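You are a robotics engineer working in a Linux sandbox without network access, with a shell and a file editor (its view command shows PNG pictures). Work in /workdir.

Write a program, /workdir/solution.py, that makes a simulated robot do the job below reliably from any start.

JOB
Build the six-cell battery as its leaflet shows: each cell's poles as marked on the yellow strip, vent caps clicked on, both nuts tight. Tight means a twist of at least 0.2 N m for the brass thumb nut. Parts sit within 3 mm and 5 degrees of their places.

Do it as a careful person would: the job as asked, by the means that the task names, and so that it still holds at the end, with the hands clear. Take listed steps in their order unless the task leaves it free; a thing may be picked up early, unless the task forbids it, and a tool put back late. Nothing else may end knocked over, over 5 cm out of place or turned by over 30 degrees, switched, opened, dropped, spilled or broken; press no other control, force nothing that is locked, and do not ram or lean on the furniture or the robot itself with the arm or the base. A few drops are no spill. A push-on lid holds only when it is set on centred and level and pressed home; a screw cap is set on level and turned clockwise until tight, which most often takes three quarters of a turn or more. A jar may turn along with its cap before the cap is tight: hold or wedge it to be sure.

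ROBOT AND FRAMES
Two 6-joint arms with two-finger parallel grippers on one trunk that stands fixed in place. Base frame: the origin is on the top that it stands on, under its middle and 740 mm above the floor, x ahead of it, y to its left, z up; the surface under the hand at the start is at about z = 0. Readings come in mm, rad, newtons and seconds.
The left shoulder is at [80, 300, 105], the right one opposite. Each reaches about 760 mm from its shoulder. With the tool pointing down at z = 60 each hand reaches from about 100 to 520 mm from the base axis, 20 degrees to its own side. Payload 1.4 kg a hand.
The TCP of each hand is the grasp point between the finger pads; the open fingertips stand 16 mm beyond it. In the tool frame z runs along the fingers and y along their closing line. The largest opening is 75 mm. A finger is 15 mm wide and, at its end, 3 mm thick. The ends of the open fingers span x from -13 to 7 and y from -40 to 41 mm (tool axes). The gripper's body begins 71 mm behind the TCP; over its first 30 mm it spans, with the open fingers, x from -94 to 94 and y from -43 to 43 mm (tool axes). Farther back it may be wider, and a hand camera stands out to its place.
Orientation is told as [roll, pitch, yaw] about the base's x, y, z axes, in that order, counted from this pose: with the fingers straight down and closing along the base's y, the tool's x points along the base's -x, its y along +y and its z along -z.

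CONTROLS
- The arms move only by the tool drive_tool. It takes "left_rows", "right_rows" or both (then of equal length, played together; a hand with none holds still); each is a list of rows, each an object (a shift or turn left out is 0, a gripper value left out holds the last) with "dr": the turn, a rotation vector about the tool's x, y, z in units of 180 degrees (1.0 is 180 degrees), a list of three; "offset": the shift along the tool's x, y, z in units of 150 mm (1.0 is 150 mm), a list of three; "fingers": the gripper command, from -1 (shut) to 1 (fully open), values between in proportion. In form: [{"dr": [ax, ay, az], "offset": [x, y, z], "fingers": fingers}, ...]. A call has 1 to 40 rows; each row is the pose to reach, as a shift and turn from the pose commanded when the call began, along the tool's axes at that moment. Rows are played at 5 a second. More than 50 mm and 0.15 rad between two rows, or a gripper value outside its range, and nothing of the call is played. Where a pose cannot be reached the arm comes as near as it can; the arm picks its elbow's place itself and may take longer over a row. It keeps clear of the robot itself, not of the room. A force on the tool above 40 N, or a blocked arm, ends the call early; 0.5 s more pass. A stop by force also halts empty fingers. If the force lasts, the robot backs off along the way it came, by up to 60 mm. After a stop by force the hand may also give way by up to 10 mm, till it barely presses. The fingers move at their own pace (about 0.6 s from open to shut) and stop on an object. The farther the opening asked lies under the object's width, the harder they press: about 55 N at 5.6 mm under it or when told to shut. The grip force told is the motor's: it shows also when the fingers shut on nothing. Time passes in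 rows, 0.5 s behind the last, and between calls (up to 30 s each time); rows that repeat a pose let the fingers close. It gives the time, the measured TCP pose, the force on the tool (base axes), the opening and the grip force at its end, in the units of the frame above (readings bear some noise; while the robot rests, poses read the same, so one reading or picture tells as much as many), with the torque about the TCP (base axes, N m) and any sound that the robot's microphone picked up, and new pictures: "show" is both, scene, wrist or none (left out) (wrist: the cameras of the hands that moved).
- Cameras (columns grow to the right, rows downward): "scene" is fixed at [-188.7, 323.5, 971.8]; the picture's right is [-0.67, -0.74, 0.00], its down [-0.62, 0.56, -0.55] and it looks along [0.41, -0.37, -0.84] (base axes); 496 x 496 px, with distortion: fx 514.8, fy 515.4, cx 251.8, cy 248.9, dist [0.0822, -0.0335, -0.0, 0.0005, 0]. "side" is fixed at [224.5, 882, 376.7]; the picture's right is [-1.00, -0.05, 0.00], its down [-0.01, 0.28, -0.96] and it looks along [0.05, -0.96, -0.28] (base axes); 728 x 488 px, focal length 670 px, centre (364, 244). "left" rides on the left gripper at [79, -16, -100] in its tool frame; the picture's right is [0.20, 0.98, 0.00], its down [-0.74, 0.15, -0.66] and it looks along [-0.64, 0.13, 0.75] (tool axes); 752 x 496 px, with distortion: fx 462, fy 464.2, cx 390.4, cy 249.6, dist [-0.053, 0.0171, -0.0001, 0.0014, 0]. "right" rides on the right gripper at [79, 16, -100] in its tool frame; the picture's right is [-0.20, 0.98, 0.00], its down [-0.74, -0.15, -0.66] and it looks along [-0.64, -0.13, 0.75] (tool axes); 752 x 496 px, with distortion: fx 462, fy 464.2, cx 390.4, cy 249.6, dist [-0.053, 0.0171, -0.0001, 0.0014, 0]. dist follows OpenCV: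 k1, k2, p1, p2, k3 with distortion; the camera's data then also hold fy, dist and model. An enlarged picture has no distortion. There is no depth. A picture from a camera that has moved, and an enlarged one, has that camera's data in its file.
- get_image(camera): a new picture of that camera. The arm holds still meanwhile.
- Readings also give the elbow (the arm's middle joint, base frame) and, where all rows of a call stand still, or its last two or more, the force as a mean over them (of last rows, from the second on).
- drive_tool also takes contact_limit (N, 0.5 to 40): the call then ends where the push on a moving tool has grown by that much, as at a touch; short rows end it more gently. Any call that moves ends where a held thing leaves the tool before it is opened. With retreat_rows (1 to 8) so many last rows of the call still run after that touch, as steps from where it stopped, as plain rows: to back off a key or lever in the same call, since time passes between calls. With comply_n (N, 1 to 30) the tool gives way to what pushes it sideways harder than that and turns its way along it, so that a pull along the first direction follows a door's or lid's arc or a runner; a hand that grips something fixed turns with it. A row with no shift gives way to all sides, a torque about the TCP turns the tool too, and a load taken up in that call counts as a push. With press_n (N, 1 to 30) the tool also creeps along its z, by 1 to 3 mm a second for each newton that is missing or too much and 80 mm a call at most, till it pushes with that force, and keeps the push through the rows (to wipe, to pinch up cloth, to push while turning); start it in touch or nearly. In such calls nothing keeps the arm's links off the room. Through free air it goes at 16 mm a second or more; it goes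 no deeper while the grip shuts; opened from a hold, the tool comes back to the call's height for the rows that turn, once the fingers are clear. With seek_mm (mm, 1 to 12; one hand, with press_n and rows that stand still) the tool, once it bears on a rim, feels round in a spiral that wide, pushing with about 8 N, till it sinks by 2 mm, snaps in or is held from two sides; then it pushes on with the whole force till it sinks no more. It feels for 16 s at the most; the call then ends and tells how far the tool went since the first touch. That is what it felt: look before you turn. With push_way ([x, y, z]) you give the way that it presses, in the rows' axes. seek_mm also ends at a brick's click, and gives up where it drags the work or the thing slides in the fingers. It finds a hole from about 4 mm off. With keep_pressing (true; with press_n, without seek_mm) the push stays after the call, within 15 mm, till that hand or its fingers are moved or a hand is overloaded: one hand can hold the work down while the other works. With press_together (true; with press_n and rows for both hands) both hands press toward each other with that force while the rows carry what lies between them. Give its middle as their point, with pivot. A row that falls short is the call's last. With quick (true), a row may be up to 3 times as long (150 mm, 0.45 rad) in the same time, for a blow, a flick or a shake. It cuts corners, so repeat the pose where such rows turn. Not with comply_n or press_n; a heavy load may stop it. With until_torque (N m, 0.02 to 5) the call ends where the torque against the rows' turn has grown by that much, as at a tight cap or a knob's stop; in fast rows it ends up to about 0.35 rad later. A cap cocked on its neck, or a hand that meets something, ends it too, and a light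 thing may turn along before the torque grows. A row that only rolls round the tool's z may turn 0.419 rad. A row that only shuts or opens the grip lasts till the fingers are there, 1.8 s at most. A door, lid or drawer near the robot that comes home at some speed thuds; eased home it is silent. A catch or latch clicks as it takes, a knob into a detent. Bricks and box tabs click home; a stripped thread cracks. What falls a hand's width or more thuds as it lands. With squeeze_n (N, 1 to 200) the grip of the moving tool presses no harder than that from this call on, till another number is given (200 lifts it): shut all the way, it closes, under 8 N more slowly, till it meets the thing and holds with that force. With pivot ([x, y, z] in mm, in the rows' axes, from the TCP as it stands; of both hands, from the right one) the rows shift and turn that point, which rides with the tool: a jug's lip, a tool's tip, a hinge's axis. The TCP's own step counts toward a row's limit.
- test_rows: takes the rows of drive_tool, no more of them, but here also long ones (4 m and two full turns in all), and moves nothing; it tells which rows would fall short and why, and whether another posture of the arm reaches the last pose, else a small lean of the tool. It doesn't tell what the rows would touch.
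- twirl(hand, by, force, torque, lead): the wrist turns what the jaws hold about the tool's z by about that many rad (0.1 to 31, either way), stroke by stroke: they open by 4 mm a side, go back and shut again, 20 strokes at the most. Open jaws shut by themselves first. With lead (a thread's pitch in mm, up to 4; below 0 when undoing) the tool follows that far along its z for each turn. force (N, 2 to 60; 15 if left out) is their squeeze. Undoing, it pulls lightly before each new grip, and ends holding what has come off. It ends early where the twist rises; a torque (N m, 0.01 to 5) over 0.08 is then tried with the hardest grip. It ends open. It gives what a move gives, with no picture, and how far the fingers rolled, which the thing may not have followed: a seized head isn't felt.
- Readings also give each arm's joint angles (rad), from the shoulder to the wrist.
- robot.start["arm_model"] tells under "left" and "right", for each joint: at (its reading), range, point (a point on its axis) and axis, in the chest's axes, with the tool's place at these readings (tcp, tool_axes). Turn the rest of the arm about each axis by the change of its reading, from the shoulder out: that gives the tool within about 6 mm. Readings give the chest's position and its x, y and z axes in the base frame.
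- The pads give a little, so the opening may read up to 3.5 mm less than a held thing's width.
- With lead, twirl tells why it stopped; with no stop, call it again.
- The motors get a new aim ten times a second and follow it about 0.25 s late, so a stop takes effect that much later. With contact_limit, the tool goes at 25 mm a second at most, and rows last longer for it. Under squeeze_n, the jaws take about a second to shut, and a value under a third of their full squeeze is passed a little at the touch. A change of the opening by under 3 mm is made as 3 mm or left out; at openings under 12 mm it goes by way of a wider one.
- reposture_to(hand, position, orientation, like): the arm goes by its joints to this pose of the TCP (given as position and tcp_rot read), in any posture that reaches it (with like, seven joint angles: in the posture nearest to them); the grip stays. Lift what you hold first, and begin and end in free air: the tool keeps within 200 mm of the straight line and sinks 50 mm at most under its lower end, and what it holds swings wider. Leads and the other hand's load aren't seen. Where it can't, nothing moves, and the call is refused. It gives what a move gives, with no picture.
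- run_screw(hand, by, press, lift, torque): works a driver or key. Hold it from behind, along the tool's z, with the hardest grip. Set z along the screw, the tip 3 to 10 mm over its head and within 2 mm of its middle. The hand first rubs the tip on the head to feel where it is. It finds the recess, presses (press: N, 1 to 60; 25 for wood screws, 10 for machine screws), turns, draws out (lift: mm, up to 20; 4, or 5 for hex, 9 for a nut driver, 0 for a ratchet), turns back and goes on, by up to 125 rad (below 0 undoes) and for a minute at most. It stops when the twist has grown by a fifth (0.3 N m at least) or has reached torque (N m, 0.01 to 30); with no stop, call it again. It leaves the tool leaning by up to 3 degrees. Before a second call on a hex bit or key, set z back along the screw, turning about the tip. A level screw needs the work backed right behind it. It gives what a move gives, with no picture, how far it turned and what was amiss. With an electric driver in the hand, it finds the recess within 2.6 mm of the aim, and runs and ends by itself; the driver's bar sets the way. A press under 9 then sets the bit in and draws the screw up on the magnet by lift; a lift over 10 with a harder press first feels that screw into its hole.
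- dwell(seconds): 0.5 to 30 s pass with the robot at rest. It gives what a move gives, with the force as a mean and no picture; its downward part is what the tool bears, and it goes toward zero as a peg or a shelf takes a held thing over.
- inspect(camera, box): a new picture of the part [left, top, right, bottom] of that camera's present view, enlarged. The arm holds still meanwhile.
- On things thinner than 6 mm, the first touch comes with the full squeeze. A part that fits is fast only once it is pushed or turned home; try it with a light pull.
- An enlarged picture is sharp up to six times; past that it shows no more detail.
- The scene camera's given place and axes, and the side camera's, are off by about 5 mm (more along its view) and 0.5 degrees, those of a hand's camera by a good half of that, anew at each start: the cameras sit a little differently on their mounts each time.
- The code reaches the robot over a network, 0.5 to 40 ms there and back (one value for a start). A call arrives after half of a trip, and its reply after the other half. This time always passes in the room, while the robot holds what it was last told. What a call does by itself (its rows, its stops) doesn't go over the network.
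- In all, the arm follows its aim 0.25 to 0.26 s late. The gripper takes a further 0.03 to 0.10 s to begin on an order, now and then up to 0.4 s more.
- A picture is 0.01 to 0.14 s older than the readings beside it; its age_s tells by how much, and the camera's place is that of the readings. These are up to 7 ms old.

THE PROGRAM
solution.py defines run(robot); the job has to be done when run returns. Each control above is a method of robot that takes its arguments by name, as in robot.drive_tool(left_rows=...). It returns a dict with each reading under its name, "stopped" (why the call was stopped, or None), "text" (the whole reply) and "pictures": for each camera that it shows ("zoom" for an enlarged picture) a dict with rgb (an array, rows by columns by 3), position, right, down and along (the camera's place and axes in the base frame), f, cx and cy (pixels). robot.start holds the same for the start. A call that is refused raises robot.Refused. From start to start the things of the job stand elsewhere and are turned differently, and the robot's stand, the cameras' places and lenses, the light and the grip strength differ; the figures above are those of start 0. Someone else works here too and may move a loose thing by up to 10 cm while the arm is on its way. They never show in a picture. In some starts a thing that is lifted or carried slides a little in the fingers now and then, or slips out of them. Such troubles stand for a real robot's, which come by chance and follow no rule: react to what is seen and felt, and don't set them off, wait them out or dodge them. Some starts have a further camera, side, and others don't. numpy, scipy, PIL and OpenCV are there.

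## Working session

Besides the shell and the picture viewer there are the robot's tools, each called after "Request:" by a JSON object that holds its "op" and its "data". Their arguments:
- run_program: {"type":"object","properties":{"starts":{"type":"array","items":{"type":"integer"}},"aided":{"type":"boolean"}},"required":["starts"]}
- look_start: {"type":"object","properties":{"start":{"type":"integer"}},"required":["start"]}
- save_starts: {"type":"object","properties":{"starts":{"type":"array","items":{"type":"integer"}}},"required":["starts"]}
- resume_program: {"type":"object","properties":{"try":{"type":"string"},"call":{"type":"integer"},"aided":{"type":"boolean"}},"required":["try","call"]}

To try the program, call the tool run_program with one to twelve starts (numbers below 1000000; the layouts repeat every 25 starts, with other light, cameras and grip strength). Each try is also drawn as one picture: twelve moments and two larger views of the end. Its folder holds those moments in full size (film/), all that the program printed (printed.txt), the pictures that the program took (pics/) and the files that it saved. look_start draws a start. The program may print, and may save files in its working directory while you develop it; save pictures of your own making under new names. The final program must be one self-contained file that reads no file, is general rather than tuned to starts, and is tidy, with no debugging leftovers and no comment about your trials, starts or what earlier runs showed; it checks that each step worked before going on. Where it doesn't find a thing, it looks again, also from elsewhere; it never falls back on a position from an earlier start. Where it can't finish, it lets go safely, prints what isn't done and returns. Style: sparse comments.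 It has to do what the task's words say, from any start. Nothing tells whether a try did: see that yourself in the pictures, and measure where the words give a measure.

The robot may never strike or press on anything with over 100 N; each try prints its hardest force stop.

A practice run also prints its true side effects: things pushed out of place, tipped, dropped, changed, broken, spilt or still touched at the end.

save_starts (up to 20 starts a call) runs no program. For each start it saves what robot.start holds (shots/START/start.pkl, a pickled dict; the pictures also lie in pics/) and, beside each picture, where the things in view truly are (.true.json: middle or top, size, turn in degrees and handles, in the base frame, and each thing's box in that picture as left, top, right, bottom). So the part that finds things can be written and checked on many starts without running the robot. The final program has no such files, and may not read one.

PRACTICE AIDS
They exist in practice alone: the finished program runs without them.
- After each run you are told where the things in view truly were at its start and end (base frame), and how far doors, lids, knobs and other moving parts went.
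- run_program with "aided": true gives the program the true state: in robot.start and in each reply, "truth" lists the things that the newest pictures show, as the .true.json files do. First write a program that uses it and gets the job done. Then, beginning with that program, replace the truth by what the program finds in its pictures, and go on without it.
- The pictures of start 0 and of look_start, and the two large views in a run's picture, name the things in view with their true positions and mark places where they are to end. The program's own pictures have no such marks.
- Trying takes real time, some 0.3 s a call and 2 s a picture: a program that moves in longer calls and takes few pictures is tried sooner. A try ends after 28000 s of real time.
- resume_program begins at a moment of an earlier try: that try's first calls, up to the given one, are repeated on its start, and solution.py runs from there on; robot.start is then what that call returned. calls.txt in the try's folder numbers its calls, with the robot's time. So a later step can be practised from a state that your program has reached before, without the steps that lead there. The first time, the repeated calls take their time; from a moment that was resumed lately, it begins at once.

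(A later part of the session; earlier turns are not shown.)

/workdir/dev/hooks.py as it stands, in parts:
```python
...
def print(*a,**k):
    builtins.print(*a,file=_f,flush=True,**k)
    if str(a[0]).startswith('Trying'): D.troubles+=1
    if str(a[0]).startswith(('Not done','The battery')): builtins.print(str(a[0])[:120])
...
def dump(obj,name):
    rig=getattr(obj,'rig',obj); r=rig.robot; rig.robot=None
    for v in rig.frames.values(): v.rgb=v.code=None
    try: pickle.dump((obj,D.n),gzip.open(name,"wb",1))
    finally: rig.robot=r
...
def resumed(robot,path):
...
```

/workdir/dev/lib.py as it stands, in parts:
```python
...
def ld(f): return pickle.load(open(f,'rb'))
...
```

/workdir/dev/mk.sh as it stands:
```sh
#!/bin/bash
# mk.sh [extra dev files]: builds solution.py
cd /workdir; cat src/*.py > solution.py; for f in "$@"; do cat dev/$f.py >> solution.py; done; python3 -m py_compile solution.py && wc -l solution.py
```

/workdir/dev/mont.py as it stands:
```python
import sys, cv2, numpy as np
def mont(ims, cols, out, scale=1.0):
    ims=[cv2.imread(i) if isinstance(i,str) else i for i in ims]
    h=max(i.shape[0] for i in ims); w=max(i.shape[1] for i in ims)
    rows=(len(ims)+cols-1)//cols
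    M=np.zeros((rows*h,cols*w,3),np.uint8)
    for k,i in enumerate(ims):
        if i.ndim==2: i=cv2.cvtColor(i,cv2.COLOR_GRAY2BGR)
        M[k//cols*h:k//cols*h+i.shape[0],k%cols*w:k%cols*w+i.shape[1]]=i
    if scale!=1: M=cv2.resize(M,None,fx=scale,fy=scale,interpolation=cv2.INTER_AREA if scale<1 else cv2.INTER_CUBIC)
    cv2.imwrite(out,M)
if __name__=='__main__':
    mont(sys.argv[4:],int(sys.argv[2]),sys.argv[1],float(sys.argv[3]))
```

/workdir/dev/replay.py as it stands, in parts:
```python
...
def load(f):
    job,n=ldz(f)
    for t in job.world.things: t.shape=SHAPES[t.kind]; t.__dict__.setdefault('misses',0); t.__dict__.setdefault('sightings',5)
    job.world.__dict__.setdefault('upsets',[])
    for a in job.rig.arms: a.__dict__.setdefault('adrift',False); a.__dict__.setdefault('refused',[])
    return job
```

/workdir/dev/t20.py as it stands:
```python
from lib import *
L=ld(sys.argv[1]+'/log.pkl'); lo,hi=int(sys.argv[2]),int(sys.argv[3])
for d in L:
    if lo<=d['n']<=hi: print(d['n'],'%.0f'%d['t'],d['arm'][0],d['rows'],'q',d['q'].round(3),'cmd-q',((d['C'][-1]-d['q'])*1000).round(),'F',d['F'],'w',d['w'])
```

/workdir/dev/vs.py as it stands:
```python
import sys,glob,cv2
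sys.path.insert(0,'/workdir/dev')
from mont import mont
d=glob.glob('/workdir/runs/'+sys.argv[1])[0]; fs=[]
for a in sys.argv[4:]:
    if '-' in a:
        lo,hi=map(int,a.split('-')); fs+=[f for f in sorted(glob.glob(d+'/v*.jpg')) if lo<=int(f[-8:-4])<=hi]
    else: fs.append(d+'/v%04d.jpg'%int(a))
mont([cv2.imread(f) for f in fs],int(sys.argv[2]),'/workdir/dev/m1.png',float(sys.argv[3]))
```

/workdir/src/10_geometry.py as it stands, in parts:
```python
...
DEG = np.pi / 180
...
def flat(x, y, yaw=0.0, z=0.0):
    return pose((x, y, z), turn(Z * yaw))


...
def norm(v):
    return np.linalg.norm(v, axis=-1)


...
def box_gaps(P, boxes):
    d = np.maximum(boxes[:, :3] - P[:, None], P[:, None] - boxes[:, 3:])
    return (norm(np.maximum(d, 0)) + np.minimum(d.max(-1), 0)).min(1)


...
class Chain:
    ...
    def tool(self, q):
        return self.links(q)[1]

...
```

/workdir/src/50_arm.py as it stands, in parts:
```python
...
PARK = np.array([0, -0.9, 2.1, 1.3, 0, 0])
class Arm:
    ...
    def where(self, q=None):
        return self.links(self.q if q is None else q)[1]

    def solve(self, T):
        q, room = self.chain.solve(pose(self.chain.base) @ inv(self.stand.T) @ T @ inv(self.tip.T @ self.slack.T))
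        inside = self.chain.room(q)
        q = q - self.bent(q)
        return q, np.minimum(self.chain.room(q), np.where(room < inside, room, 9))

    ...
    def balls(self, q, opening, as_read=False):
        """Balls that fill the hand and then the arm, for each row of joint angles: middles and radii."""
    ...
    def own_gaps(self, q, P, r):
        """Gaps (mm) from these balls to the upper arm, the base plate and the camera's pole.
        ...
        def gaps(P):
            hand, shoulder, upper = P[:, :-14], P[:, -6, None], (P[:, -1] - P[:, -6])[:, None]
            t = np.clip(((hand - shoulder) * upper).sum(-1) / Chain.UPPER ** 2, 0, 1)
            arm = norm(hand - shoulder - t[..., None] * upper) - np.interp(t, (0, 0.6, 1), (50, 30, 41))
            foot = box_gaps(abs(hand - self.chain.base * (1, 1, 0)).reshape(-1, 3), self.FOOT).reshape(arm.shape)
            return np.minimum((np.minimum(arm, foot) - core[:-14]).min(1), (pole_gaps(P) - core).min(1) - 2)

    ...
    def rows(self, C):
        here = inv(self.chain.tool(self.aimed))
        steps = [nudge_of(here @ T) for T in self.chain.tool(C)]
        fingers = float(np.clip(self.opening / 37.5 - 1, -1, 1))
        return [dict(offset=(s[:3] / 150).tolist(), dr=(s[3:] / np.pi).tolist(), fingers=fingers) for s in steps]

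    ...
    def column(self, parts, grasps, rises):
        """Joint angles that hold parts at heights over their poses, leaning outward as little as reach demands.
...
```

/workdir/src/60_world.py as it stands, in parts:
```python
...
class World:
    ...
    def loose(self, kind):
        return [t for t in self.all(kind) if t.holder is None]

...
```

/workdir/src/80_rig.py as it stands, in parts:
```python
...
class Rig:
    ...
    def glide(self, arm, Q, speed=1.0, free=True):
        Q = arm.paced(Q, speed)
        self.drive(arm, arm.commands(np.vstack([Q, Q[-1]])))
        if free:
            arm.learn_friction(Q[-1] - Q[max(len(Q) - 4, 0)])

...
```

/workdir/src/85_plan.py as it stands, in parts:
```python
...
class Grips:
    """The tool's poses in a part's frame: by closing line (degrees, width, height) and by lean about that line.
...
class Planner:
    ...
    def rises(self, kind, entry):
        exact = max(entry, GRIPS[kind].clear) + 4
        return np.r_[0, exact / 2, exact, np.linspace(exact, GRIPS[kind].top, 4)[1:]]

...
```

```bash
cd /workdir && sed -n '/^class Chain/,$p' src/10_geometry.py; awk '/ADVANCE 3[67]/,0' runs/037_start162/log.txt | grep -v "look" | cut -c1-200 | head -70
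```

```text
class Chain:
    """An arm's kinematics. Joints: slew, shoulder, elbow, wrist pitch, wrist lean, roll."""
    UPPER, FORE, CRANK, WRIST, OUT = 264.0, 245.0, 60.0, 74.0, 20.0
    TIP = np.array([44.0, 0, 166.25])
    USED = [0, 1, 3, 4, 5, 6]

    def __init__(self, model, chest):
        axis = np.array(model['axis'])[self.USED]
        self.base = np.r_[model['point'][0][:2], round(chest[2])]
        s = np.sign(axis[0, 2])
        self.sign = np.array([s, 1, 1, 1, -s, -s])
        self.zero = np.array([0, 0, 0, 0, np.pi / 2, 0])
        ends = (np.array(model['range'])[self.USED].T - self.zero) * self.sign
        self.low, self.high = ends.min(0), ends.max(0)

    def joints(self, reading):
        return (np.array(reading)[self.USED] - self.zero) * self.sign

    def links(self, q):
        """Shoulder, elbow, wrist pitch and wrist points, and the tool pose."""
        a, b, c, d, e, g = np.moveaxis(q, -1, 0)
        r = np.cumsum([self.OUT + 0 * a, self.UPPER * np.sin(b),
                       self.FORE * np.sin(b + c) - self.CRANK * np.cos(b + c), self.WRIST * np.sin(b + c + d)], 0)
        z = np.cumsum([0 * a, self.UPPER * np.cos(b),
                       self.FORE * np.cos(b + c) + self.CRANK * np.sin(b + c), self.WRIST * np.cos(b + c + d)], 0)
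        points = np.stack([r * np.cos(a), r * np.sin(a), z], -1) + self.base
        T = np.zeros(np.shape(a) + (4, 4))
        T[..., :3, :3] = spin(2, a) @ spin(1, b + c + d - np.pi) @ spin(0, e) @ spin(2, g) @ DOWN
        T[..., :3, 3] = points[3] + T[..., :3, :3] @ self.TIP
        T[..., 3, 3] = 1
        return points, T

    def tool(self, q):
        return self.links(q)[1]

    def jacobian(self, q):
        """The tool's nudge, in its own axes, per joint turn."""
        points, T = self.links(q)
        side = spin(2, q[0])[:, 1]
        axes = np.array([Z, side, side, side, spin(2, q[0]) @ spin(1, q[1:4].sum() - np.pi)[:, 0], -T[:3, 2]])
        arms = T[:3, 3] - np.vstack([self.base, points, points[3]])
        return np.vstack([T[:3, :3].T @ np.cross(axes, arms).T, T[:3, :3].T @ axes.T])

    def solve(self, T):
        """Joint angles for tool poses, and how far (rad) they stay within the joints' ranges."""
        w = T[..., :3, 3] - T[..., :3, :3] @ self.TIP - self.base
        a = np.arctan2(w[..., 1], w[..., 0])
        M = spin(2, -a) @ T[..., :3, :3] @ DOWN
        pitch = np.arctan2(M[..., 0, 2], M[..., 2, 2])
        r = norm(w[..., :2]) - self.OUT + self.WRIST * np.sin(pitch)
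        z = w[..., 2] + self.WRIST * np.cos(pitch)
        fore = np.hypot(self.FORE, self.CRANK)
        cos = (r * r + z * z - self.UPPER ** 2 - fore ** 2) / (2 * self.UPPER * fore)
        bend = np.arccos(np.clip(cos, -1, 1))
        b = np.arctan2(r, z) - np.arctan2(fore * np.sin(bend), self.UPPER + fore * np.cos(bend))
        c = bend + np.arctan2(self.CRANK, self.FORE)
        q = np.stack([a, b, c, pitch + np.pi - b - c, np.arcsin(np.clip(-M[..., 1, 2], -1, 1)),
                      np.arctan2(M[..., 1, 0], M[..., 1, 1])], -1)
        return q, np.minimum(self.room(q), 2 * (1.005 - cos))

    def room(self, q):
        return np.minimum(q - self.low, self.high - q).min(-1)
ADVANCE 377 t=576 cpu=111 done 11 things 22
  choose 377-377 0.4s none
  choose 377-377 0.5s none
  choose 377-377 3.1s cost 15.2 right cap at [ -10. -292.] -> ['vent cap 3']
Trying again: no free way for the right arm
RECOVER 377 576.5 [('right', array([ 276., -138.,  178.]), 26.7)]
ADVANCE 379 t=588 cpu=122 done 11 things 22
  choose 379-379 0.6s none
  choose 379-379 0.4s none
  choose 379-379 3.1s cost 16.0 right cap at [ -10. -292.] -> ['vent cap 3']
Trying again: no free way for the right arm
RECOVER 379 587.9 [('right', array([ 277., -138.,  188.]), 40.5)]
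ADVANCE 381 t=604 cpu=137 done 11 things 22
  choose 381-381 0.6s none
  choose 381-381 0.6s none
  choose 381-381 4.0s cost 16.7 right cap at [ -10. -292.] -> ['vent cap 3']
Trying again: no free way for the right arm
RECOVER 381 604.1 [('right', array([ 278., -138.,  197.]), 40.5)]
ADVANCE 383 t=620 cpu=151 done 11 things 22
  choose 383-383 0.7s none
  choose 383-383 0.7s none
  choose 383-383 4.6s cost 20.4 right cap at [ -10. -292.] -> ['vent cap 3']
Trying again: no free way for the right arm
RECOVER 383 619.6 [('right', array([ 278., -139.,  206.]), 40.5)]
ADVANCE 385 t=636 cpu=165 done 11 things 22
  choose 385-385 0.6s none
  choose 385-385 0.6s none
  choose 385-385 4.0s cost 20.6 right cap at [ -11. -292.] -> ['vent cap 3']
  route 385-385 3.4s margin 10
   settle 392 2 [-3.3  0.8 -0.   0.1  0.6 -3.2] -> [-0.2 -1.1 -0.8 -0.3 -0.9  0.3] True
Trying again: the right arm fell short of its aim
RECOVER 395 667.3 [('right', array([ -18., -285.,   35.]), 24.6)]
ADVANCE 397 t=671 cpu=178 done 11 things 22
  choose 397-397 0.6s none
  choose 397-397 0.7s none
  choose 397-397 3.5s none
  choose 397-397 0.7s none
  choose 397-397 3.2s cost 24.3 right cap at [ -10. -291.] -> ['vent cap 3']
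  route 398-398 0.4s margin 13
Trying again: the right arm fell short of its aim
RECOVER 401 688.6 [('right', array([ -23., -289.,   43.]), 19.5)]
ADVANCE 403 t=692 cpu=190 done 11 things 22
  choose 403-403 0.6s none
  choose 403-403 0.6s none
  choose 403-403 3.4s none
  choose 403-403 0.6s none
  choose 403-403 3.6s cost 45.1 right cap at [ -11. -291.] -> ['vent cap 3']
  route 404-404 0.3s margin 13
   forget link [214.45 -79.53  -0.01]
Trying again: no way to take the cap as it now lies
RECOVER 406 705.3 [('right', array([ -57., -288.,   73.]), 40.5)]
   found link [215. -79.] z 11 up [ 0. -0.  1.] 0.78 call 410
ADVANCE 410 t=718 cpu=206 done 11 things 22
  choose 410-410 0.7s none
  choose 410-410 0.7s none
  choose 410-410 3.5s none
  choose 410-410 0.5s none
  choose 410-410 1.8s cost 47.7 right cap at [ -11. -291.] -> ['vent cap 3']
  route 410-410 1.0s margin 13
   forget link [214.43 -79.36  -0.  ]
Trying again: the right arm fell short of its aim
RECOVER 413 742.9 [('right', array([ -30., -289.,   50.]), 19.5)]
  route 415-415 4.1s margin 5
Trying again: no free way for the right arm
RECOVER 415 744.1 [('right', array([ -30., -289.,   52.]), 19.5)]
  route 417-417 2.2s margin 8
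   found link [214. -79.] z 11 up [-0.  0.  1.] 0.81 call 421
ADVANCE 421 t=791 cpu=249 done 11 things 22
  choose 421-421 0.5s none
  choose 421-421 0.4s none
```

```bash
cd /workdir && export OMP_NUM_THREADS=1; python3 dev/t20.py runs/037_start162 386 416 | cut -c1-260; sed -n '392,397p;400,402p' runs/037_start162/calls.txt | cut -c1-400; ls runs/037_start162 | grep -v "^v0\|^job" ; ls runs/037_start162/film
```

```text
387 658 r 56 q [2.96 0.12 2.15 1.5  0.21 0.7 ] cmd-q [  1.   9. -14.  14.   9.  15.] F [ 2.1  0.2 -0.8] w 40.5
389 661 r 6 q [2.86 0.14 2.17 1.5  0.25 0.65] cmd-q [-12.  13.  10.  11.  12.  -9.] F [-0.4 -0.7  0.8] w 40.5
391 664 r 6 q [2.84 0.15 2.36 1.37 0.23 0.68] cmd-q [-10.   9.   7. -16. -10.  11.] F [ 0.3 -0.8  1.1] w 24.6
393 665 r 2 q [2.82 0.12 2.36 1.36 0.23 0.64] cmd-q [-16.  -9.   1. -22.  -6.  -4.] F [-1.2  1.1 -1. ] w 24.6
394 666 r 2 q [2.79 0.12 2.36 1.36 0.24 0.67] cmd-q [ -4.  -5.  -1. -14.  12.   8.] F [-0.9 -0.7 -0.4] w 24.6
395 667 r 4 q [2.79 0.15 2.37 1.34 0.24 0.67] cmd-q [  6.  52.  28. -71.  12.  -9.] F [0.1 0.8 2.2] w 24.6
396 671 r 14 q [ 2.83 -0.2   2.16  1.47  0.27  0.64] cmd-q [ -3.  -3. -40.  27.   2.   6.] F [-0.9  0.6 -2. ] w 24.6
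399 686 r 18 q [ 2.94  0.11  2.16  1.46 -0.01 -0.28] cmd-q [  3.  11. -15.  14. -12.   8.] F [ 2.8 -0.2 -1.1] w 40.5
401 689 r 6 q [ 2.93  0.04  2.37  1.33 -0.03 -0.26] cmd-q [ -7. -25.  50. -46. -12.  10.] F [-1.7 -0.4 -0.3] w 19.5
402 692 r 13 q [ 2.95 -0.26  2.14  1.47 -0.02 -0.26] cmd-q [ -2.   9. -33.  27.  14.  -7.] F [ 0.  -0.3 -1. ] w 19.5
405 705 r 10 q [ 2.95  0.08  2.17  1.5  -0.1  -0.66] cmd-q [  3.  14.  11.  14. -11. -10.] F [ 0.4 -0.2  0.5] w 40.5
407 711 r 16 q [ 2.94 -0.54  2.11  1.5  -0.08 -0.64] cmd-q [  2.  -7. -14.   7.   7.  -1.] F [-0.3 -0.3 -2.1] w 40.5
409 718 r 29 q [ 0.7  -0.23  1.84  1.29  0.28 -1.49] cmd-q [ -7.   5. -21. -11.  14. -13.] F [-2.3 -0.9 -1.5] w 40.5
411 739 r 39 q [ 2.94  0.08  2.15  1.5  -0.1  -0.65] cmd-q [ 11.  14. -12.  15. -11.   7.] F [ 2.3  0.1 -0.9] w 40.5
413 743 r 6 q [ 2.94  0.12  2.3   1.42 -0.11 -0.64] cmd-q [  6.  37.  64. -56. -11.   7.] F [ 0.6 -0.7  1.5] w 19.5
414 744 r 3 q [ 2.94  0.12  2.29  1.43 -0.12 -0.64] cmd-q [  3. -19. -22.  31.   1.  -1.] F [ 0.6 -0.1 -0.5] w 19.5
416 760 r 3 q [ 2.94  0.12  2.29  1.44 -0.12 -0.64] cmd-q [ -3. -25. -23.  34.   1.  -0.] F [ 0.5  1.3 -2.6] w 39.6
392 664.3 s get_image
393 665.4 s drive_tool
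394 666.4 s drive_tool
395 667.3 s drive_tool
396 670.6 s drive_tool
397 670.7 s get_image
400 685.7 s get_image
401 688.6 s drive_tool
402 691.8 s drive_tool
calls.txt
end.pkl
film
film.png
log.pkl
log.txt
pics
printed.txt
solution.py
tints.npy
00_0s.png
01_20s.png
02_65s.png
03_93s.png
04_135s.png
05_169s.png
06_246s.png
07_307s.png
08_427s.png
09_550s.png
10_743s.png
11_823s.png
```

```bash
cd /workdir && python3 dev/vs.py 037_start162 3 0.7 386-414; ls runs/037_start162 | grep "^v03[89]\|^v04"
```

```text
v0381.jpg
v0383.jpg
v0385.jpg
v0388.jpg
v0390.jpg
v0392.jpg
v0397.jpg
v0400.jpg
v0403.jpg
v0406.jpg
v0408.jpg
v0410.jpg
v0412.jpg
v0415.jpg
v0417.jpg
v0421.jpg
v0424.jpg
v0426.jpg
```

View /workdir/dev/m1.png

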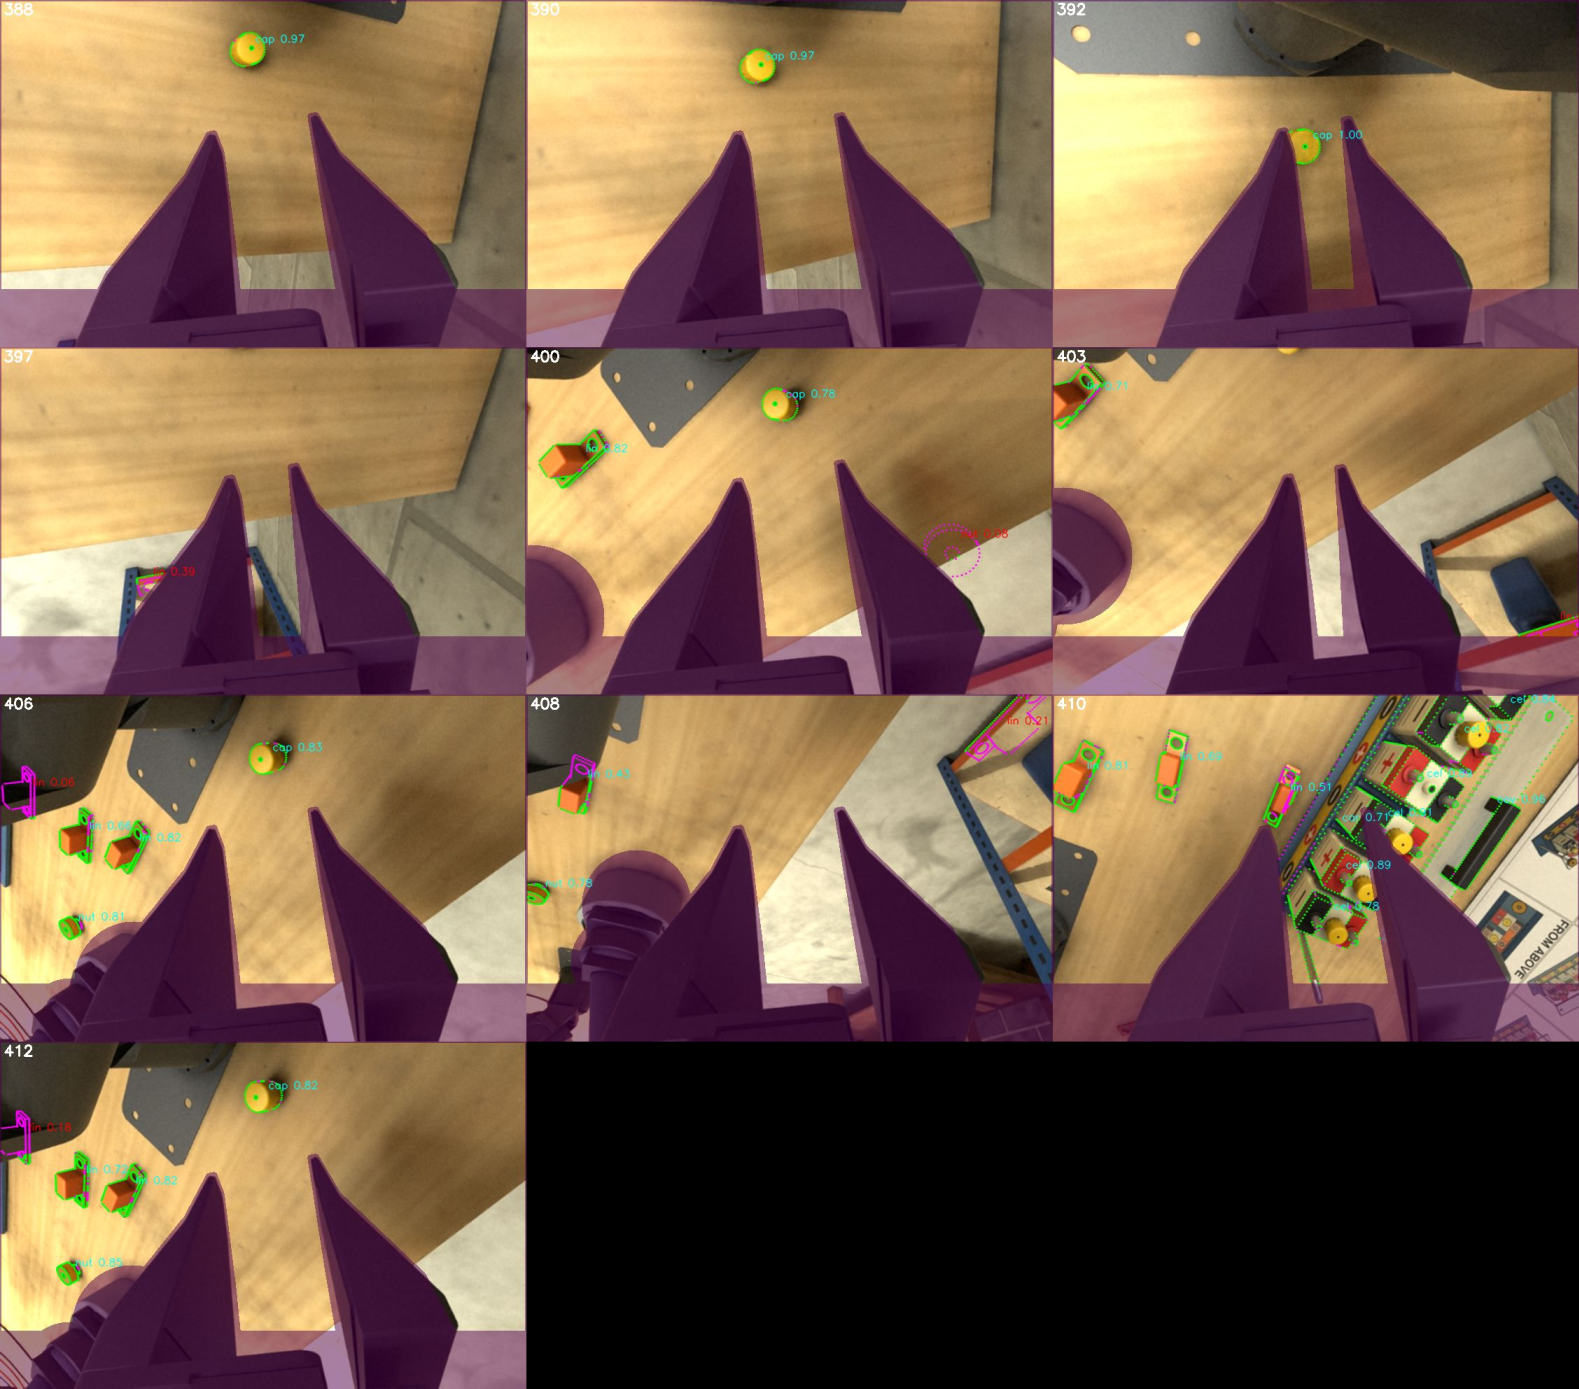

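View /workdir/runs/037_start162/film/10_743s.png

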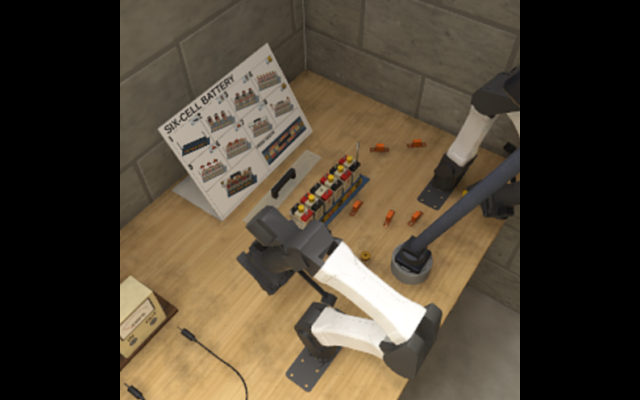

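```bash
cd /workdir && grep -l test_rows dev/*.py; ls runs; ls dev | tr '\n' ' '; cat > dev/t63.py <<'E'
from replay import *
job=load('runs/037_start162/job0385.pkl'); arm=job.rig.arms[1]; print(arm.chain.low,arm.chain.high,arm.chain.base,arm.stand.T[:3,3],arm.bend.value)
log=ld('runs/037_start162/log.pkl')
def parts(q,w):
    P,r=arm.balls(q,w,True); P=P[0]
    hand,shoulder,upper=P[:-14],P[-6],P[-1]-P[-6]
    t=np.clip((hand-shoulder)@upper/264**2,0,1); core=r*np.where((r>12.5)&(np.arange(len(r))<len(r)-14),.6,1)
    a=norm(hand-shoulder-t[:,None]*upper)-np.interp(t,(0,.6,1),(50,30,41))-core[:-14]
    f=box_gaps(abs(hand-arm.chain.base*(1,1,0)),arm.FOOT)-core[:-14]
    return 'arm %.0f ball %d foot %.0f ball %d at %s'%(a.min(),a.argmin(),f.min(),f.argmin(),hand[f.argmin()])
for l in log:
    if l['n'] in (394,395,401,413,414):
        print(l['n'],'reached',l['q'],parts(l['q'],l['w']),arm.chain.tool(l['q'])[:3,3],arm.where(l['q'])[:3,3])
        for c in l['C']: print('     ',c,parts(c,l['w']),arm.own_gaps(c[None],*arm.balls(c,l['w'])))
E
OMP_NUM_THREADS=1 python3 dev/t63.py
```

```text
dev/e1.py
dev/r_probe.py
dev/r_self.py
003_start6
004_start6
005_start6
006_start0
006_start17
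006_start19
007_start0
007_start10
008_start0
008_start1
008_start10
008_start11
008_start2
008_start3
008_start4
008_start5
008_start6
008_start7
008_start8
008_start9
009_start4
010_start0
010_start12
010_start5
011_start0
011_start1
011_start2
011_start3
011_start4
011_start5
011_start6
011_start7
012_start0
012_start4
013_start0
013_start4
014_start4
015_start4
016_start4
017_start4
018_start4
019_start4
020_start4
021_start4
022_start4
023_start0
023_start1
023_start2
023_start3
024_start0
025_start1
026_start1
027_start0
028_start0
029_start2
030_start2
031_start2
032_start104
032_start105
032_start106
032_start107
033_start12
034_start108
034_start109
034_start110
034_start111
034_start113
034_start114
035_start1
036_start117
036_start127
036_start135
036_start137
036_start138
036_start139
037_start140
037_start141
037_start142
037_start162
037_start163
037_start164
armerr.pkl col1.py col2.py colours.pkl dims1.py dims2.py dims3.py e1.py e10.py e11.py e2.py e3.py e4.py e5.py e6.py e7.py e8.py e9.py ed.py ex0.py ex1.py fin0.py fin1.py hooks.py kin0.py leaf.py lib.py ls.py m1.png m2.png mk.sh mont.py mounts.pkl o1.txt o2.txt p1.py p10.py p11.py p12.py p13.py p14.py p15.py p16.py p17.py p2.py p3.py p4.py p5.py p6.py p7.py p8.py p9.py pk.py plot.py r_job.py r_probe.py r_res.py r_self.py r_survey.py r_under.py replay.py self.pkl self2.pkl st.py sum.sh t1.py t10.py t11.py t12.py t13.py t14.py t15.py t16.py t17.py t18.py t19.py t2.py t20.py t21.py t22.py t23.py t3.py t30.py t31.py t32.py t4.py t40.py t41.py t42.py t43.py t44.py t45.py t46.py t47.py t48.py t49.py t5.py t50.py t51.py t52.py t53.py t54.py t55.py t56.py t57.py t58.py t59.py t6.py t60.py t61.py t62.py t7.py t8.py t9.py tints.py top.py v0.py vs.py why.py [-2.58 -1.54  0.03 -1.54 -1.54 -2.06] [3.02 2.06 3.05 1.54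 1.54 2.06] [  60. -300.  105.] [  52.52 -300.64  103.29] [ 0.01  0.   -0.   -0.03 -0.03 -0.05 -0.    0.   -0.   -0.   -0.    0.  ]
394 reached [2.79 0.12 2.36 1.36 0.24 0.67] arm 9 ball 6 foot 14 ball 0 at [   4.93 -305.11   46.02] [  -7.3 -288.7   47.6] [ -17.77 -284.91   41.51]
      [2.78 0.12 2.36 1.35 0.25 0.68] arm 12 ball 85 foot 17 ball 0 at [   1.46 -305.52   43.54] [4.95]
      [2.78 0.12 2.36 1.35 0.25 0.68] arm 12 ball 85 foot 17 ball 0 at [   1.46 -305.52   43.54] [4.95]
395 reached [2.79 0.15 2.37 1.34 0.24 0.67] arm 11 ball 85 foot 14 ball 0 at [   4.51 -305.66   40.12] [  -7.8 -289.3   41.5] [ -18.19 -285.57   35.36]
      [2.8  0.18 2.38 1.31 0.25 0.66] arm 8 ball 85 foot 14 ball 0 at [   4.97 -308.79   33.77] [2.13]
      [2.8  0.2  2.39 1.28 0.25 0.66] arm 8 ball 85 foot 14 ball 0 at [   4.98 -308.85   28.15] [1.53]
      [2.8  0.21 2.39 1.27 0.25 0.66] arm 7 ball 85 foot 13 ball 0 at [   5.04 -308.88   25.06] [1.22]
      [2.8  0.21 2.39 1.27 0.25 0.66] arm 7 ball 85 foot 13 ball 0 at [   5.04 -308.88   25.06] [1.22]
401 reached [ 2.93  0.04  2.37  1.33 -0.03 -0.26] arm 10 ball 38 foot 11 ball 32 at [   7.05 -285.28   43.43] [  -8.7 -292.2   51.3] [ -21.74 -289.27   44.29]
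      [ 2.93  0.02  2.37  1.32 -0.04 -0.25] arm 8 ball 85 foot 13 ball 32 at [   5.87 -282.48   42.1 ] [2.23]
      [ 2.93  0.02  2.4   1.29 -0.04 -0.25] arm 5 ball 85 foot 8 ball 32 at [  10.91 -283.23   37.34] [-1.48]
      [ 2.93  0.01  2.42  1.28 -0.04 -0.25] arm 3 ball 85 foot 5 ball 32 at [  13.76 -283.67   34.72] [-4.28]
      [ 2.93  0.01  2.42  1.28 -0.04 -0.25] arm 3 ball 85 foot 5 ball 32 at [  13.76 -283.67   34.72] [-4.28]
413 reached [ 2.94  0.12  2.3   1.42 -0.11 -0.64] arm 9 ball 36 foot 16 ball 32 at [   2.07 -287.51   55.05] [ -15.9 -291.9   59. ] [ -29.07 -288.64   50.74]
      [ 2.95  0.15  2.33  1.38 -0.12 -0.63] arm 10 ball 38 foot 11 ball 32 at [   7.05 -287.01   47.69] [0.1]
      [ 2.95  0.16  2.35  1.37 -0.12 -0.63] arm 7 ball 38 foot 6 ball 32 at [  12.51 -287.72   44.61] [-4.03]
      [ 2.95  0.16  2.36  1.36 -0.12 -0.63] arm 6 ball 38 foot 3 ball 32 at [  15.59 -288.12   42.98] [-7.07]
      [ 2.95  0.16  2.36  1.36 -0.12 -0.63] arm 6 ball 38 foot 3 ball 32 at [  15.59 -288.12   42.98] [-7.07]
414 reached [ 2.94  0.12  2.29  1.43 -0.12 -0.64] arm 8 ball 35 foot 16 ball 32 at [   2.08 -287.11   57.91] [ -15.9 -291.5   61.8] [ -29.09 -288.23   53.52]
      [ 2.94  0.11  2.28  1.45 -0.11 -0.64] arm 7 ball 34 foot 20 ball 32 at [  -0.47 -287.17   62.77] [-3.29]
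      [ 2.94  0.1   2.27  1.46 -0.11 -0.64] arm 5 ball 34 foot 20 ball 32 at [  -0.37 -287.13   65.07] [-4.6]
      [ 2.94  0.1   2.27  1.46 -0.11 -0.64] arm 5 ball 34 foot 20 ball 32 at [  -0.37 -287.13   65.07] [-4.6]
```

```bash
cd /workdir && cat > dev/t64.py <<'E'
from replay import *
job=load('runs/037_start162/job0377.pkl'); P=job.planner; W=job.world; L,R=job.rig.arms
part=W.loose('cap')[0]; print(part.where()[:3,3],W.floor.lo,W.floor.hi)
names=['own','table','walls','clutter','other']
for rest in (PARK,np.array([-0.3,0,1.3,1.3,0,0]),np.array([-0.3,-0.3,1.5,1.3,0,0])):
  R.rest=rest
  for askew in (False,True):
    P.askew=askew; arm=L
    grips=P.grips(part); rises=P.rises('cap',0); out=[]
    for s,S in enumerate(grips.turns):
        for g,G in enumerate(grips.poses):
            T=part.where()@S; q,room=arm.solve(T@G)
            if room<0.03: continue
            Q,le=arm.column(T[None],G[None],rises); gp=job.space.gaps(arm,Q[0],grips.widths[g]+8,None,part); gp[:,1]=40; k=gp.min(0).argmin()
            out.append((round(gp.min(),1),arm.name,askew,s,grips.tilts[g],round(float(room),2),q,(le[0]/DEG).round(),gp.min(1).round(1),names[k] if k<5 else k))
    print(rest,len(out))
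    for o in sorted(out,key=lambda o:-o[0])[:3]: print('  ',*o)
E
OMP_NUM_THREADS=1 python3 dev/t64.py; cat dev/r_self.py | head -60
```

```text
[ -10.38 -291.76   -0.  ] [-999. -494.] [694. 754.]
[ 0.  -0.9  2.1  1.3  0.   0. ] 8
   -57.6 left False 10 43 0.41 [-1.8   0.96  0.88  0.63  0.48  0.66] [0. 0. 0. 0. 0. 0.] [-53.  -50.5 -48.6 -53.2 -57.6 -48.6] other
   -58.8 left False 8 43 0.72 [-1.64  0.86  1.11  0.41 -0.31 -0.29] [0. 0. 0. 0. 0. 0.] [-55.3 -58.8 -57.4 -58.6 -56.7 -48. ] other
   -59.3 left False 9 43 0.84 [-1.72  0.82  1.18  0.33  0.1   0.17] [0. 0. 0. 0. 0. 0.] [-55.7 -59.3 -57.8 -50.1 -53.6 -48.7] other
[ 0.  -0.9  2.1  1.3  0.   0. ] 244
   -25.1 left True 5 -15 0.29 [-1.81  0.79  1.28  0.43  0.11 -1.77] [0. 0. 0. 0. 0. 0.] [-25.1 -21.8 -17.6 -14.5 -19.7 -24.5] other
   -30.5 left True 4 -30 0.08 [-1.83  0.72  1.52  0.14  0.22 -1.98] [0. 0. 0. 0. 0. 0.] [-30.5 -30.1 -29.5 -28.  -26.  -23.9] own
   -30.8 left True 11 43 0.73 [-1.81  0.76  1.34  0.27  0.58  1.33] [0. 0. 0. 0. 0. 0.] [-24.8 -24.7 -26.7 -30.8 -29.8 -27.7] other
[-0.3  0.   1.3  1.3  0.   0. ] 8
   -15.2 left False 10 43 0.41 [-1.8   0.96  0.88  0.63  0.48  0.66] [0. 0. 0. 0. 0. 0.] [-15.2 -13.7 -12.9 -11.9 -11.3 -10.8] own
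   -19.1 left False 10 39 0.21 [-1.79  1.05  0.69  0.8   0.43  0.67] [0. 0. 0. 0. 2. 3.] [-19.1 -16.5 -16.1 -16.6 -13.9  -8.1] other
   -23.8 left False 9 43 0.84 [-1.72  0.82  1.18  0.33  0.1   0.17] [0. 0. 0. 0. 0. 0.] [-23.8 -19.9 -19.8 -21.7 -19.6 -13.9] other
[-0.3  0.   1.3  1.3  0.   0. ] 244
   -0.4 left True 6 10 0.69 [-1.75  0.85  1.08  0.59 -0.09 -1.37] [0. 0. 0. 0. 0. 0.] [ 0.  -0.4 -0.1  2.5  6.1  6.6] other
   -2.0 left True 7 39 1.28 [-1.74  0.71  1.44  0.09 -0.05 -0.73] [0. 0. 0. 0. 0. 0.] [-2.  -1.8 -1.1  0.8  1.6  3.3] 7
   -2.4 left True 8 43 1.19 [-1.75  0.73  1.39  0.13  0.02 -0.46] [0. 0. 0. 0. 0. 0.] [-2.4 -1.4 -1.1  1.4  2.4  3.4] 7
[-0.3 -0.3  1.5  1.3  0.   0. ] 8
   -31.5 left False 10 43 0.41 [-1.8   0.96  0.88  0.63  0.48  0.66] [0. 0. 0. 0. 0. 0.] [-16.9 -20.7 -23.4 -24.7 -22.6 -31.5] other
   -34.0 left False 10 39 0.21 [-1.79  1.05  0.69  0.8   0.43  0.67] [0. 0. 0. 0. 2. 3.] [-22.8 -27.2 -30.3 -31.8 -27.5 -34. ] other
   -42.7 left False 9 43 0.84 [-1.72  0.82  1.18  0.33  0.1   0.17] [0. 0. 0. 0. 0. 0.] [-27.2 -32.1 -35.5 -37.2 -33.3 -42.7] other
[-0.3 -0.3  1.5  1.3  0.   0. ] 244
   -8.9 left True 7 39 1.28 [-1.74  0.71  1.44  0.09 -0.05 -0.73] [0. 0. 0. 0. 0. 0.] [-2.  -1.8 -1.1 -4.  -7.9 -8.9] other
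   -9.8 left True 7 43 1.3 [-1.72  0.68  1.52 -0.02 -0.11 -0.74] [0. 0. 0. 0. 0. 0.] [-7.  -3.5 -3.1 -3.9 -8.4 -9.8] other
   -12.2 left True 7 28 0.82 [-1.79  0.82  1.17  0.39  0.12 -0.69] [0. 0. 0. 0. 0. 0.] [-12.2 -11.1 -10.   -7.9  -5.9 -11.5] own
import re
def run(robot):
    rig=Rig(robot); rig.wake(); arm=rig.arms[1]; rng=np.random.default_rng(5); out=[]
    print(arm.chain.low,arm.chain.high,rig.arms[0].chain.low,rig.arms[0].chain.high)
    for slew in (0,-0.9,-1.7,0.9,1.5,2.0):
        q0=np.r_[slew,-0.45,1.85,1.2,0,0]
        rig.glide(arm,[q0]); n=0
        while n<170:
            if slew>1 and n%2:
                q=rng.uniform((slew-.2,-0.7,1.2,0,-1.3,-2),(min(slew+.7,2.5),0.6,2.6,1.55,1.3,2))
            else:
                q=rng.uniform((slew-.4,-1.1,2.1,0.3,-1.2,-2),(slew+.4,0.1,2.95,1.55,1.2,2))
            T=arm.chain.tool(q)
            if arm.chain.room(q)<.02 or not -10<T[2,3]<200 or T[2,2]>-.4: continue
            g=rig.space.gaps(arm,q,40.)[0]
            if min(g[0],g[4],g[5])>5: continue
            mid=np.r_[q[0],q0[1:4],q[4:]]
            Q=np.vstack([np.linspace(arm.aimed,mid,9)[1:],np.linspace(mid,q,33)[1:]]); n+=1
            try: r=robot.test_rows(right_rows=arm.rows(Q))
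            except robot.Refused as e: print('ref',e); continue
            out.append((Q,r['text']))
    pickle.dump((out,robot.start['arm_model'],robot.start['chest position'],[a.aimed for a in rig.arms]),open('self.pkl','wb'))
    # resync test
    rig.glide(arm,[np.r_[0,-0.45,1.85,1.2,0,0]]); rig.glide(arm,[np.r_[0,0.1,1.5,1.2,0,0]])
    for k in range(3):
        r=robot.dwell(seconds=.5); arm.read(r); print('before',arm.aimed.round(3)*1000,arm.q.round(3)*1000,r['time_s'])
        r=robot.reposture_to(hand='right',position=r['right_position'],orientation=r['right_tcp_rot'],like=r['right_joint angles']); arm.aimed=arm.q.copy(); arm.read(r)
        print('after',arm.q.round(3)*1000,r['time_s'],r['stopped'],[l for l in r['text'].split('\n') if not l.startswith(('left_','right_','chest','time'))])
        for s in (1,-1):
            rig.glide(arm,[arm.q+s*0.2*np.ones(6)],free=False); print('   lead',((arm.aimed-arm.q)*1000).round())
```

```bash
cd /workdir && cat > dev/t65.py <<'E'
from lib import *
import re,collections
for f in ('self.pkl','self2.pkl'):
    out,model,chest,aimed=ld('dev/'+f); print(len(out))
    c=collections.Counter(re.sub(r'[-\d.]+','#',t)[:400] for Q,t in out)
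    for k,v in c.most_common(6): print(v,k)
    print([t for Q,t in out if 'short' in t][3])
E
OMP_NUM_THREADS=1 python3 dev/t65.py; grep -l self2 dev/*.py
```

```text
dev/t48.py
dev/t49.py
dev/t50.py
dev/t65.pyTraceback (most recent call last):
  File "/workdir/dev/t65.py", line 4, in <module>
    out,model,chest,aimed=ld('dev/'+f); print(len(out))
    ^^^^^^^^^^^^^^^^^^^^^
ValueError: not enough values to unpack (expected 4, got 2)
```

```bash
cd /workdir && cat dev/t50.py; sed -i 's/out,model,chest,aimed=ld(.dev\/.+f)/out=ld("dev\/"+f)[0]/' dev/t65.py; OMP_NUM_THREADS=1 python3 dev/t65.py 2>&1 | cut -c1-900
```

```text
from lib import *
from scipy.optimize import least_squares
start=ld('../shots/1/start.pkl'); arm=Arm(Belief(),start,'right')
S1,OK1=ld('self.pkl'); S2,OK2=ld('self2.pkl'); S=np.vstack([S1,S2])
P,r0=arm.balls(S,35.); hand=len(r0)-14
a,d=P[:,-6,None],(P[:,-1]-P[:,-6])[:,None]
t=np.clip(((P[:,:hand]-a)*d).sum(-1)/264**2,0,1); U=norm(P[:,:hand]-a-t[...,None]*d)
Pb=abs(P[:,:hand]-arm.chain.base*(1,1,0)).reshape(-1,3)
H=np.hypot(P[...,0]-np.interp(P[...,2],(85,620),(-4,-150)),P[...,1])
def gap(x):
    r=r0.copy(); r[:hand]*=np.where(r[:hand]>12.5,x[0],1)
    up=U-np.interp(t,(0,.6,1),x[1:4])-r[:hand]
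    foot=box_gaps(Pb,np.array([[-99,-199,-50,*x[4:7]]])).reshape(len(P),-1)-r[:hand]
    pole=H-np.interp(P[...,2],(30,80,300),x[7:10])-r
    return np.array([up.min(1),foot.min(1),pole.min(1)])
x=np.r_[.72,49,34,42,41,105,57,64,40,24]
f=least_squares(lambda y:np.r_[gap(y).min(0),(y-x)*.3],x,loss='soft_l1',f_scale=3,max_nfev=15,diff_step=.01); print(f.x)
G=gap(f.x)
for k in range(3): m=G.argmin(0)==k; print(k,m.sum(),np.percentile(G[k,m],[0,5,25,50,75,95,99,100]))
942
Traceback (most recent call last):
  File "/workdir/dev/t65.py", line 5, in <module>
    c=collections.Counter(re.sub(r'[-\d.]+','#',t)[:400] for Q,t in out)
  File "/workdir/dev/t65.py", line 5, in <genexpr>
    c=collections.Counter(re.sub(r'[-\d.]+','#',t)[:400] for Q,t in out)
                                                             ^^^
ValueError: too many values to unpack (expected 2)
```

```bash
cd /workdir && cat > dev/r_res.py <<'E'
def run(robot):
    job=resumed(robot,'/workdir/runs/037_start162/job0385.pkl'); rig=job.rig; arm=rig.arms[1]; part=job.world.loose('cap')[0]
    rig.glide(arm,[np.r_[arm.q[0],-0.5,1.8,1.3,0,0],np.r_[2.0,-0.3,1.8,1.3,0,0],np.r_[2.85,-0.1,2.0,1.45,0,0]])
    grips=Grips('cap',[(0,16,2.3)],(-60,-45,-30,-15,0,10,20,28,34,39,43,48),slants=range(-45,46,9))
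    Ts=(part.where()@np.array([flat(0,0,a*DEG) for a in range(0,360,10)]))[:,None]@grips.poses
    Q,room=arm.solve(Ts); s,g=np.nonzero(room>.03); Q=Q[s,g]
    gaps=arm.own_gaps(Q,*arm.balls(Q,24)); order=np.argsort(-gaps); print(len(Q),gaps[order[:400:20]])
    out=[]
    for i in np.r_[order[:150],order[150:900:4]]:
        q=Q[i]; mid=np.r_[q[0],arm.aimed[1:4],q[4:]]; top=np.r_[q[0],q[1]-.1,q[2]-.2,min(q[3]+.1,1.5),q[4:]]
        C=np.vstack([np.linspace(arm.aimed,mid,5)[1:],np.linspace(mid,top,4)[1:],np.linspace(top,q,34)[1:]]); arm.opening=24
        r=robot.test_rows(right_rows=arm.rows(C)); out.append((C,r['text'],grips.poses[g[i]],gaps[i]))
    print(list(r)); print(r)
    pickle.dump(out,open('probe.pkl','wb'))
E
dev/mk.sh hooks r_res
```

```text
2632 solution.py
```

Request:
{"op": "resume_program", "data": {"try": "037_start162", "call": 385}}

```text
start 162: the program ran to its end; ended at 646 s after 339 calls; force stops 0; side effects: none; picture: runs/038_start162/film.png
truly, at the start (base frame, mm): blue cell carrier middle [284.0, -33.0, 72.0], turned -92.0 degrees; wet cell middle [196.0, 225.0, 53.0], turned 67.0 degrees; wet cell middle [231.0, 322.0, 53.0], turned 85.0 degrees; wet cell middle [182.0, 1.0, 53.0], turned -10.0 degrees; wet cell middle [355.0, 392.0, 53.0], turned 165.0 degrees; wet cell middle [442.0, 200.0, 53.0], turned 2.0 degrees; wet cell middle [267.0, 252.0, 53.0], turned -179.0 degrees; cell link middle [279.0, -306.0, 12.0], turned -145.0 degrees; cell link middle [214.0, -79.0, 12.0], turned -86.0 degrees; cell link middle [63.0, -142.0, 12.0], turned 85.0 degrees; cell link middle [196.0, -387.0, 12.0], turned -140.0 degrees; cell link middle [122.0, -101.0, 12.0], turned -81.0 degrees; clear cover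 middle [424.0, -22.0, 20.0], turned -87.0 degrees; vent cap middle [204.0, -189.0, 8.0], turned -55.0 degrees; vent cap middle [160.0, -145.0, 8.0], turned -13.0 degrees; vent cap middle [-10.0, -291.0, 8.0], turned 13.0 degrees
truly, at the end (base frame, mm): blue cell carrier middle [284.0, -33.0, 72.0], turned -92.0 degrees; wet cell middle [280.0, -138.0, 61.0], turned 88.0 degrees; wet cell middle [283.0, -54.0, 61.0], turned 88.0 degrees; wet cell middle [281.0, -96.0, 61.0], turned -92.0 degrees; wet cell middle [286.0, 30.0, 61.0], turned 88.0 degrees; wet cell middle [287.0, 72.0, 61.0], turned -92.0 degrees; wet cell middle [285.0, -12.0, 61.0], turned -92.0 degrees; cell link middle [279.0, -306.0, 12.0], turned -145.0 degrees; cell link middle [214.0, -79.0, 12.0], turned -86.0 degrees; cell link middle [63.0, -142.0, 12.0], turned 85.0 degrees; cell link middle [196.0, -387.0, 12.0], turned -140.0 degrees; cell link middle [122.0, -101.0, 12.0], turned -81.0 degrees; clear cover middle [424.0, -22.0, 20.0], turned -87.0 degrees; vent cap middle [287.0, 72.0, 106.0], turned -116.0 degrees; vent cap middle [286.0, 30.0, 106.0], turned 19.0 degrees; vent cap middle [-10.0, -291.0, 8.0], turned 13.0 degrees
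```

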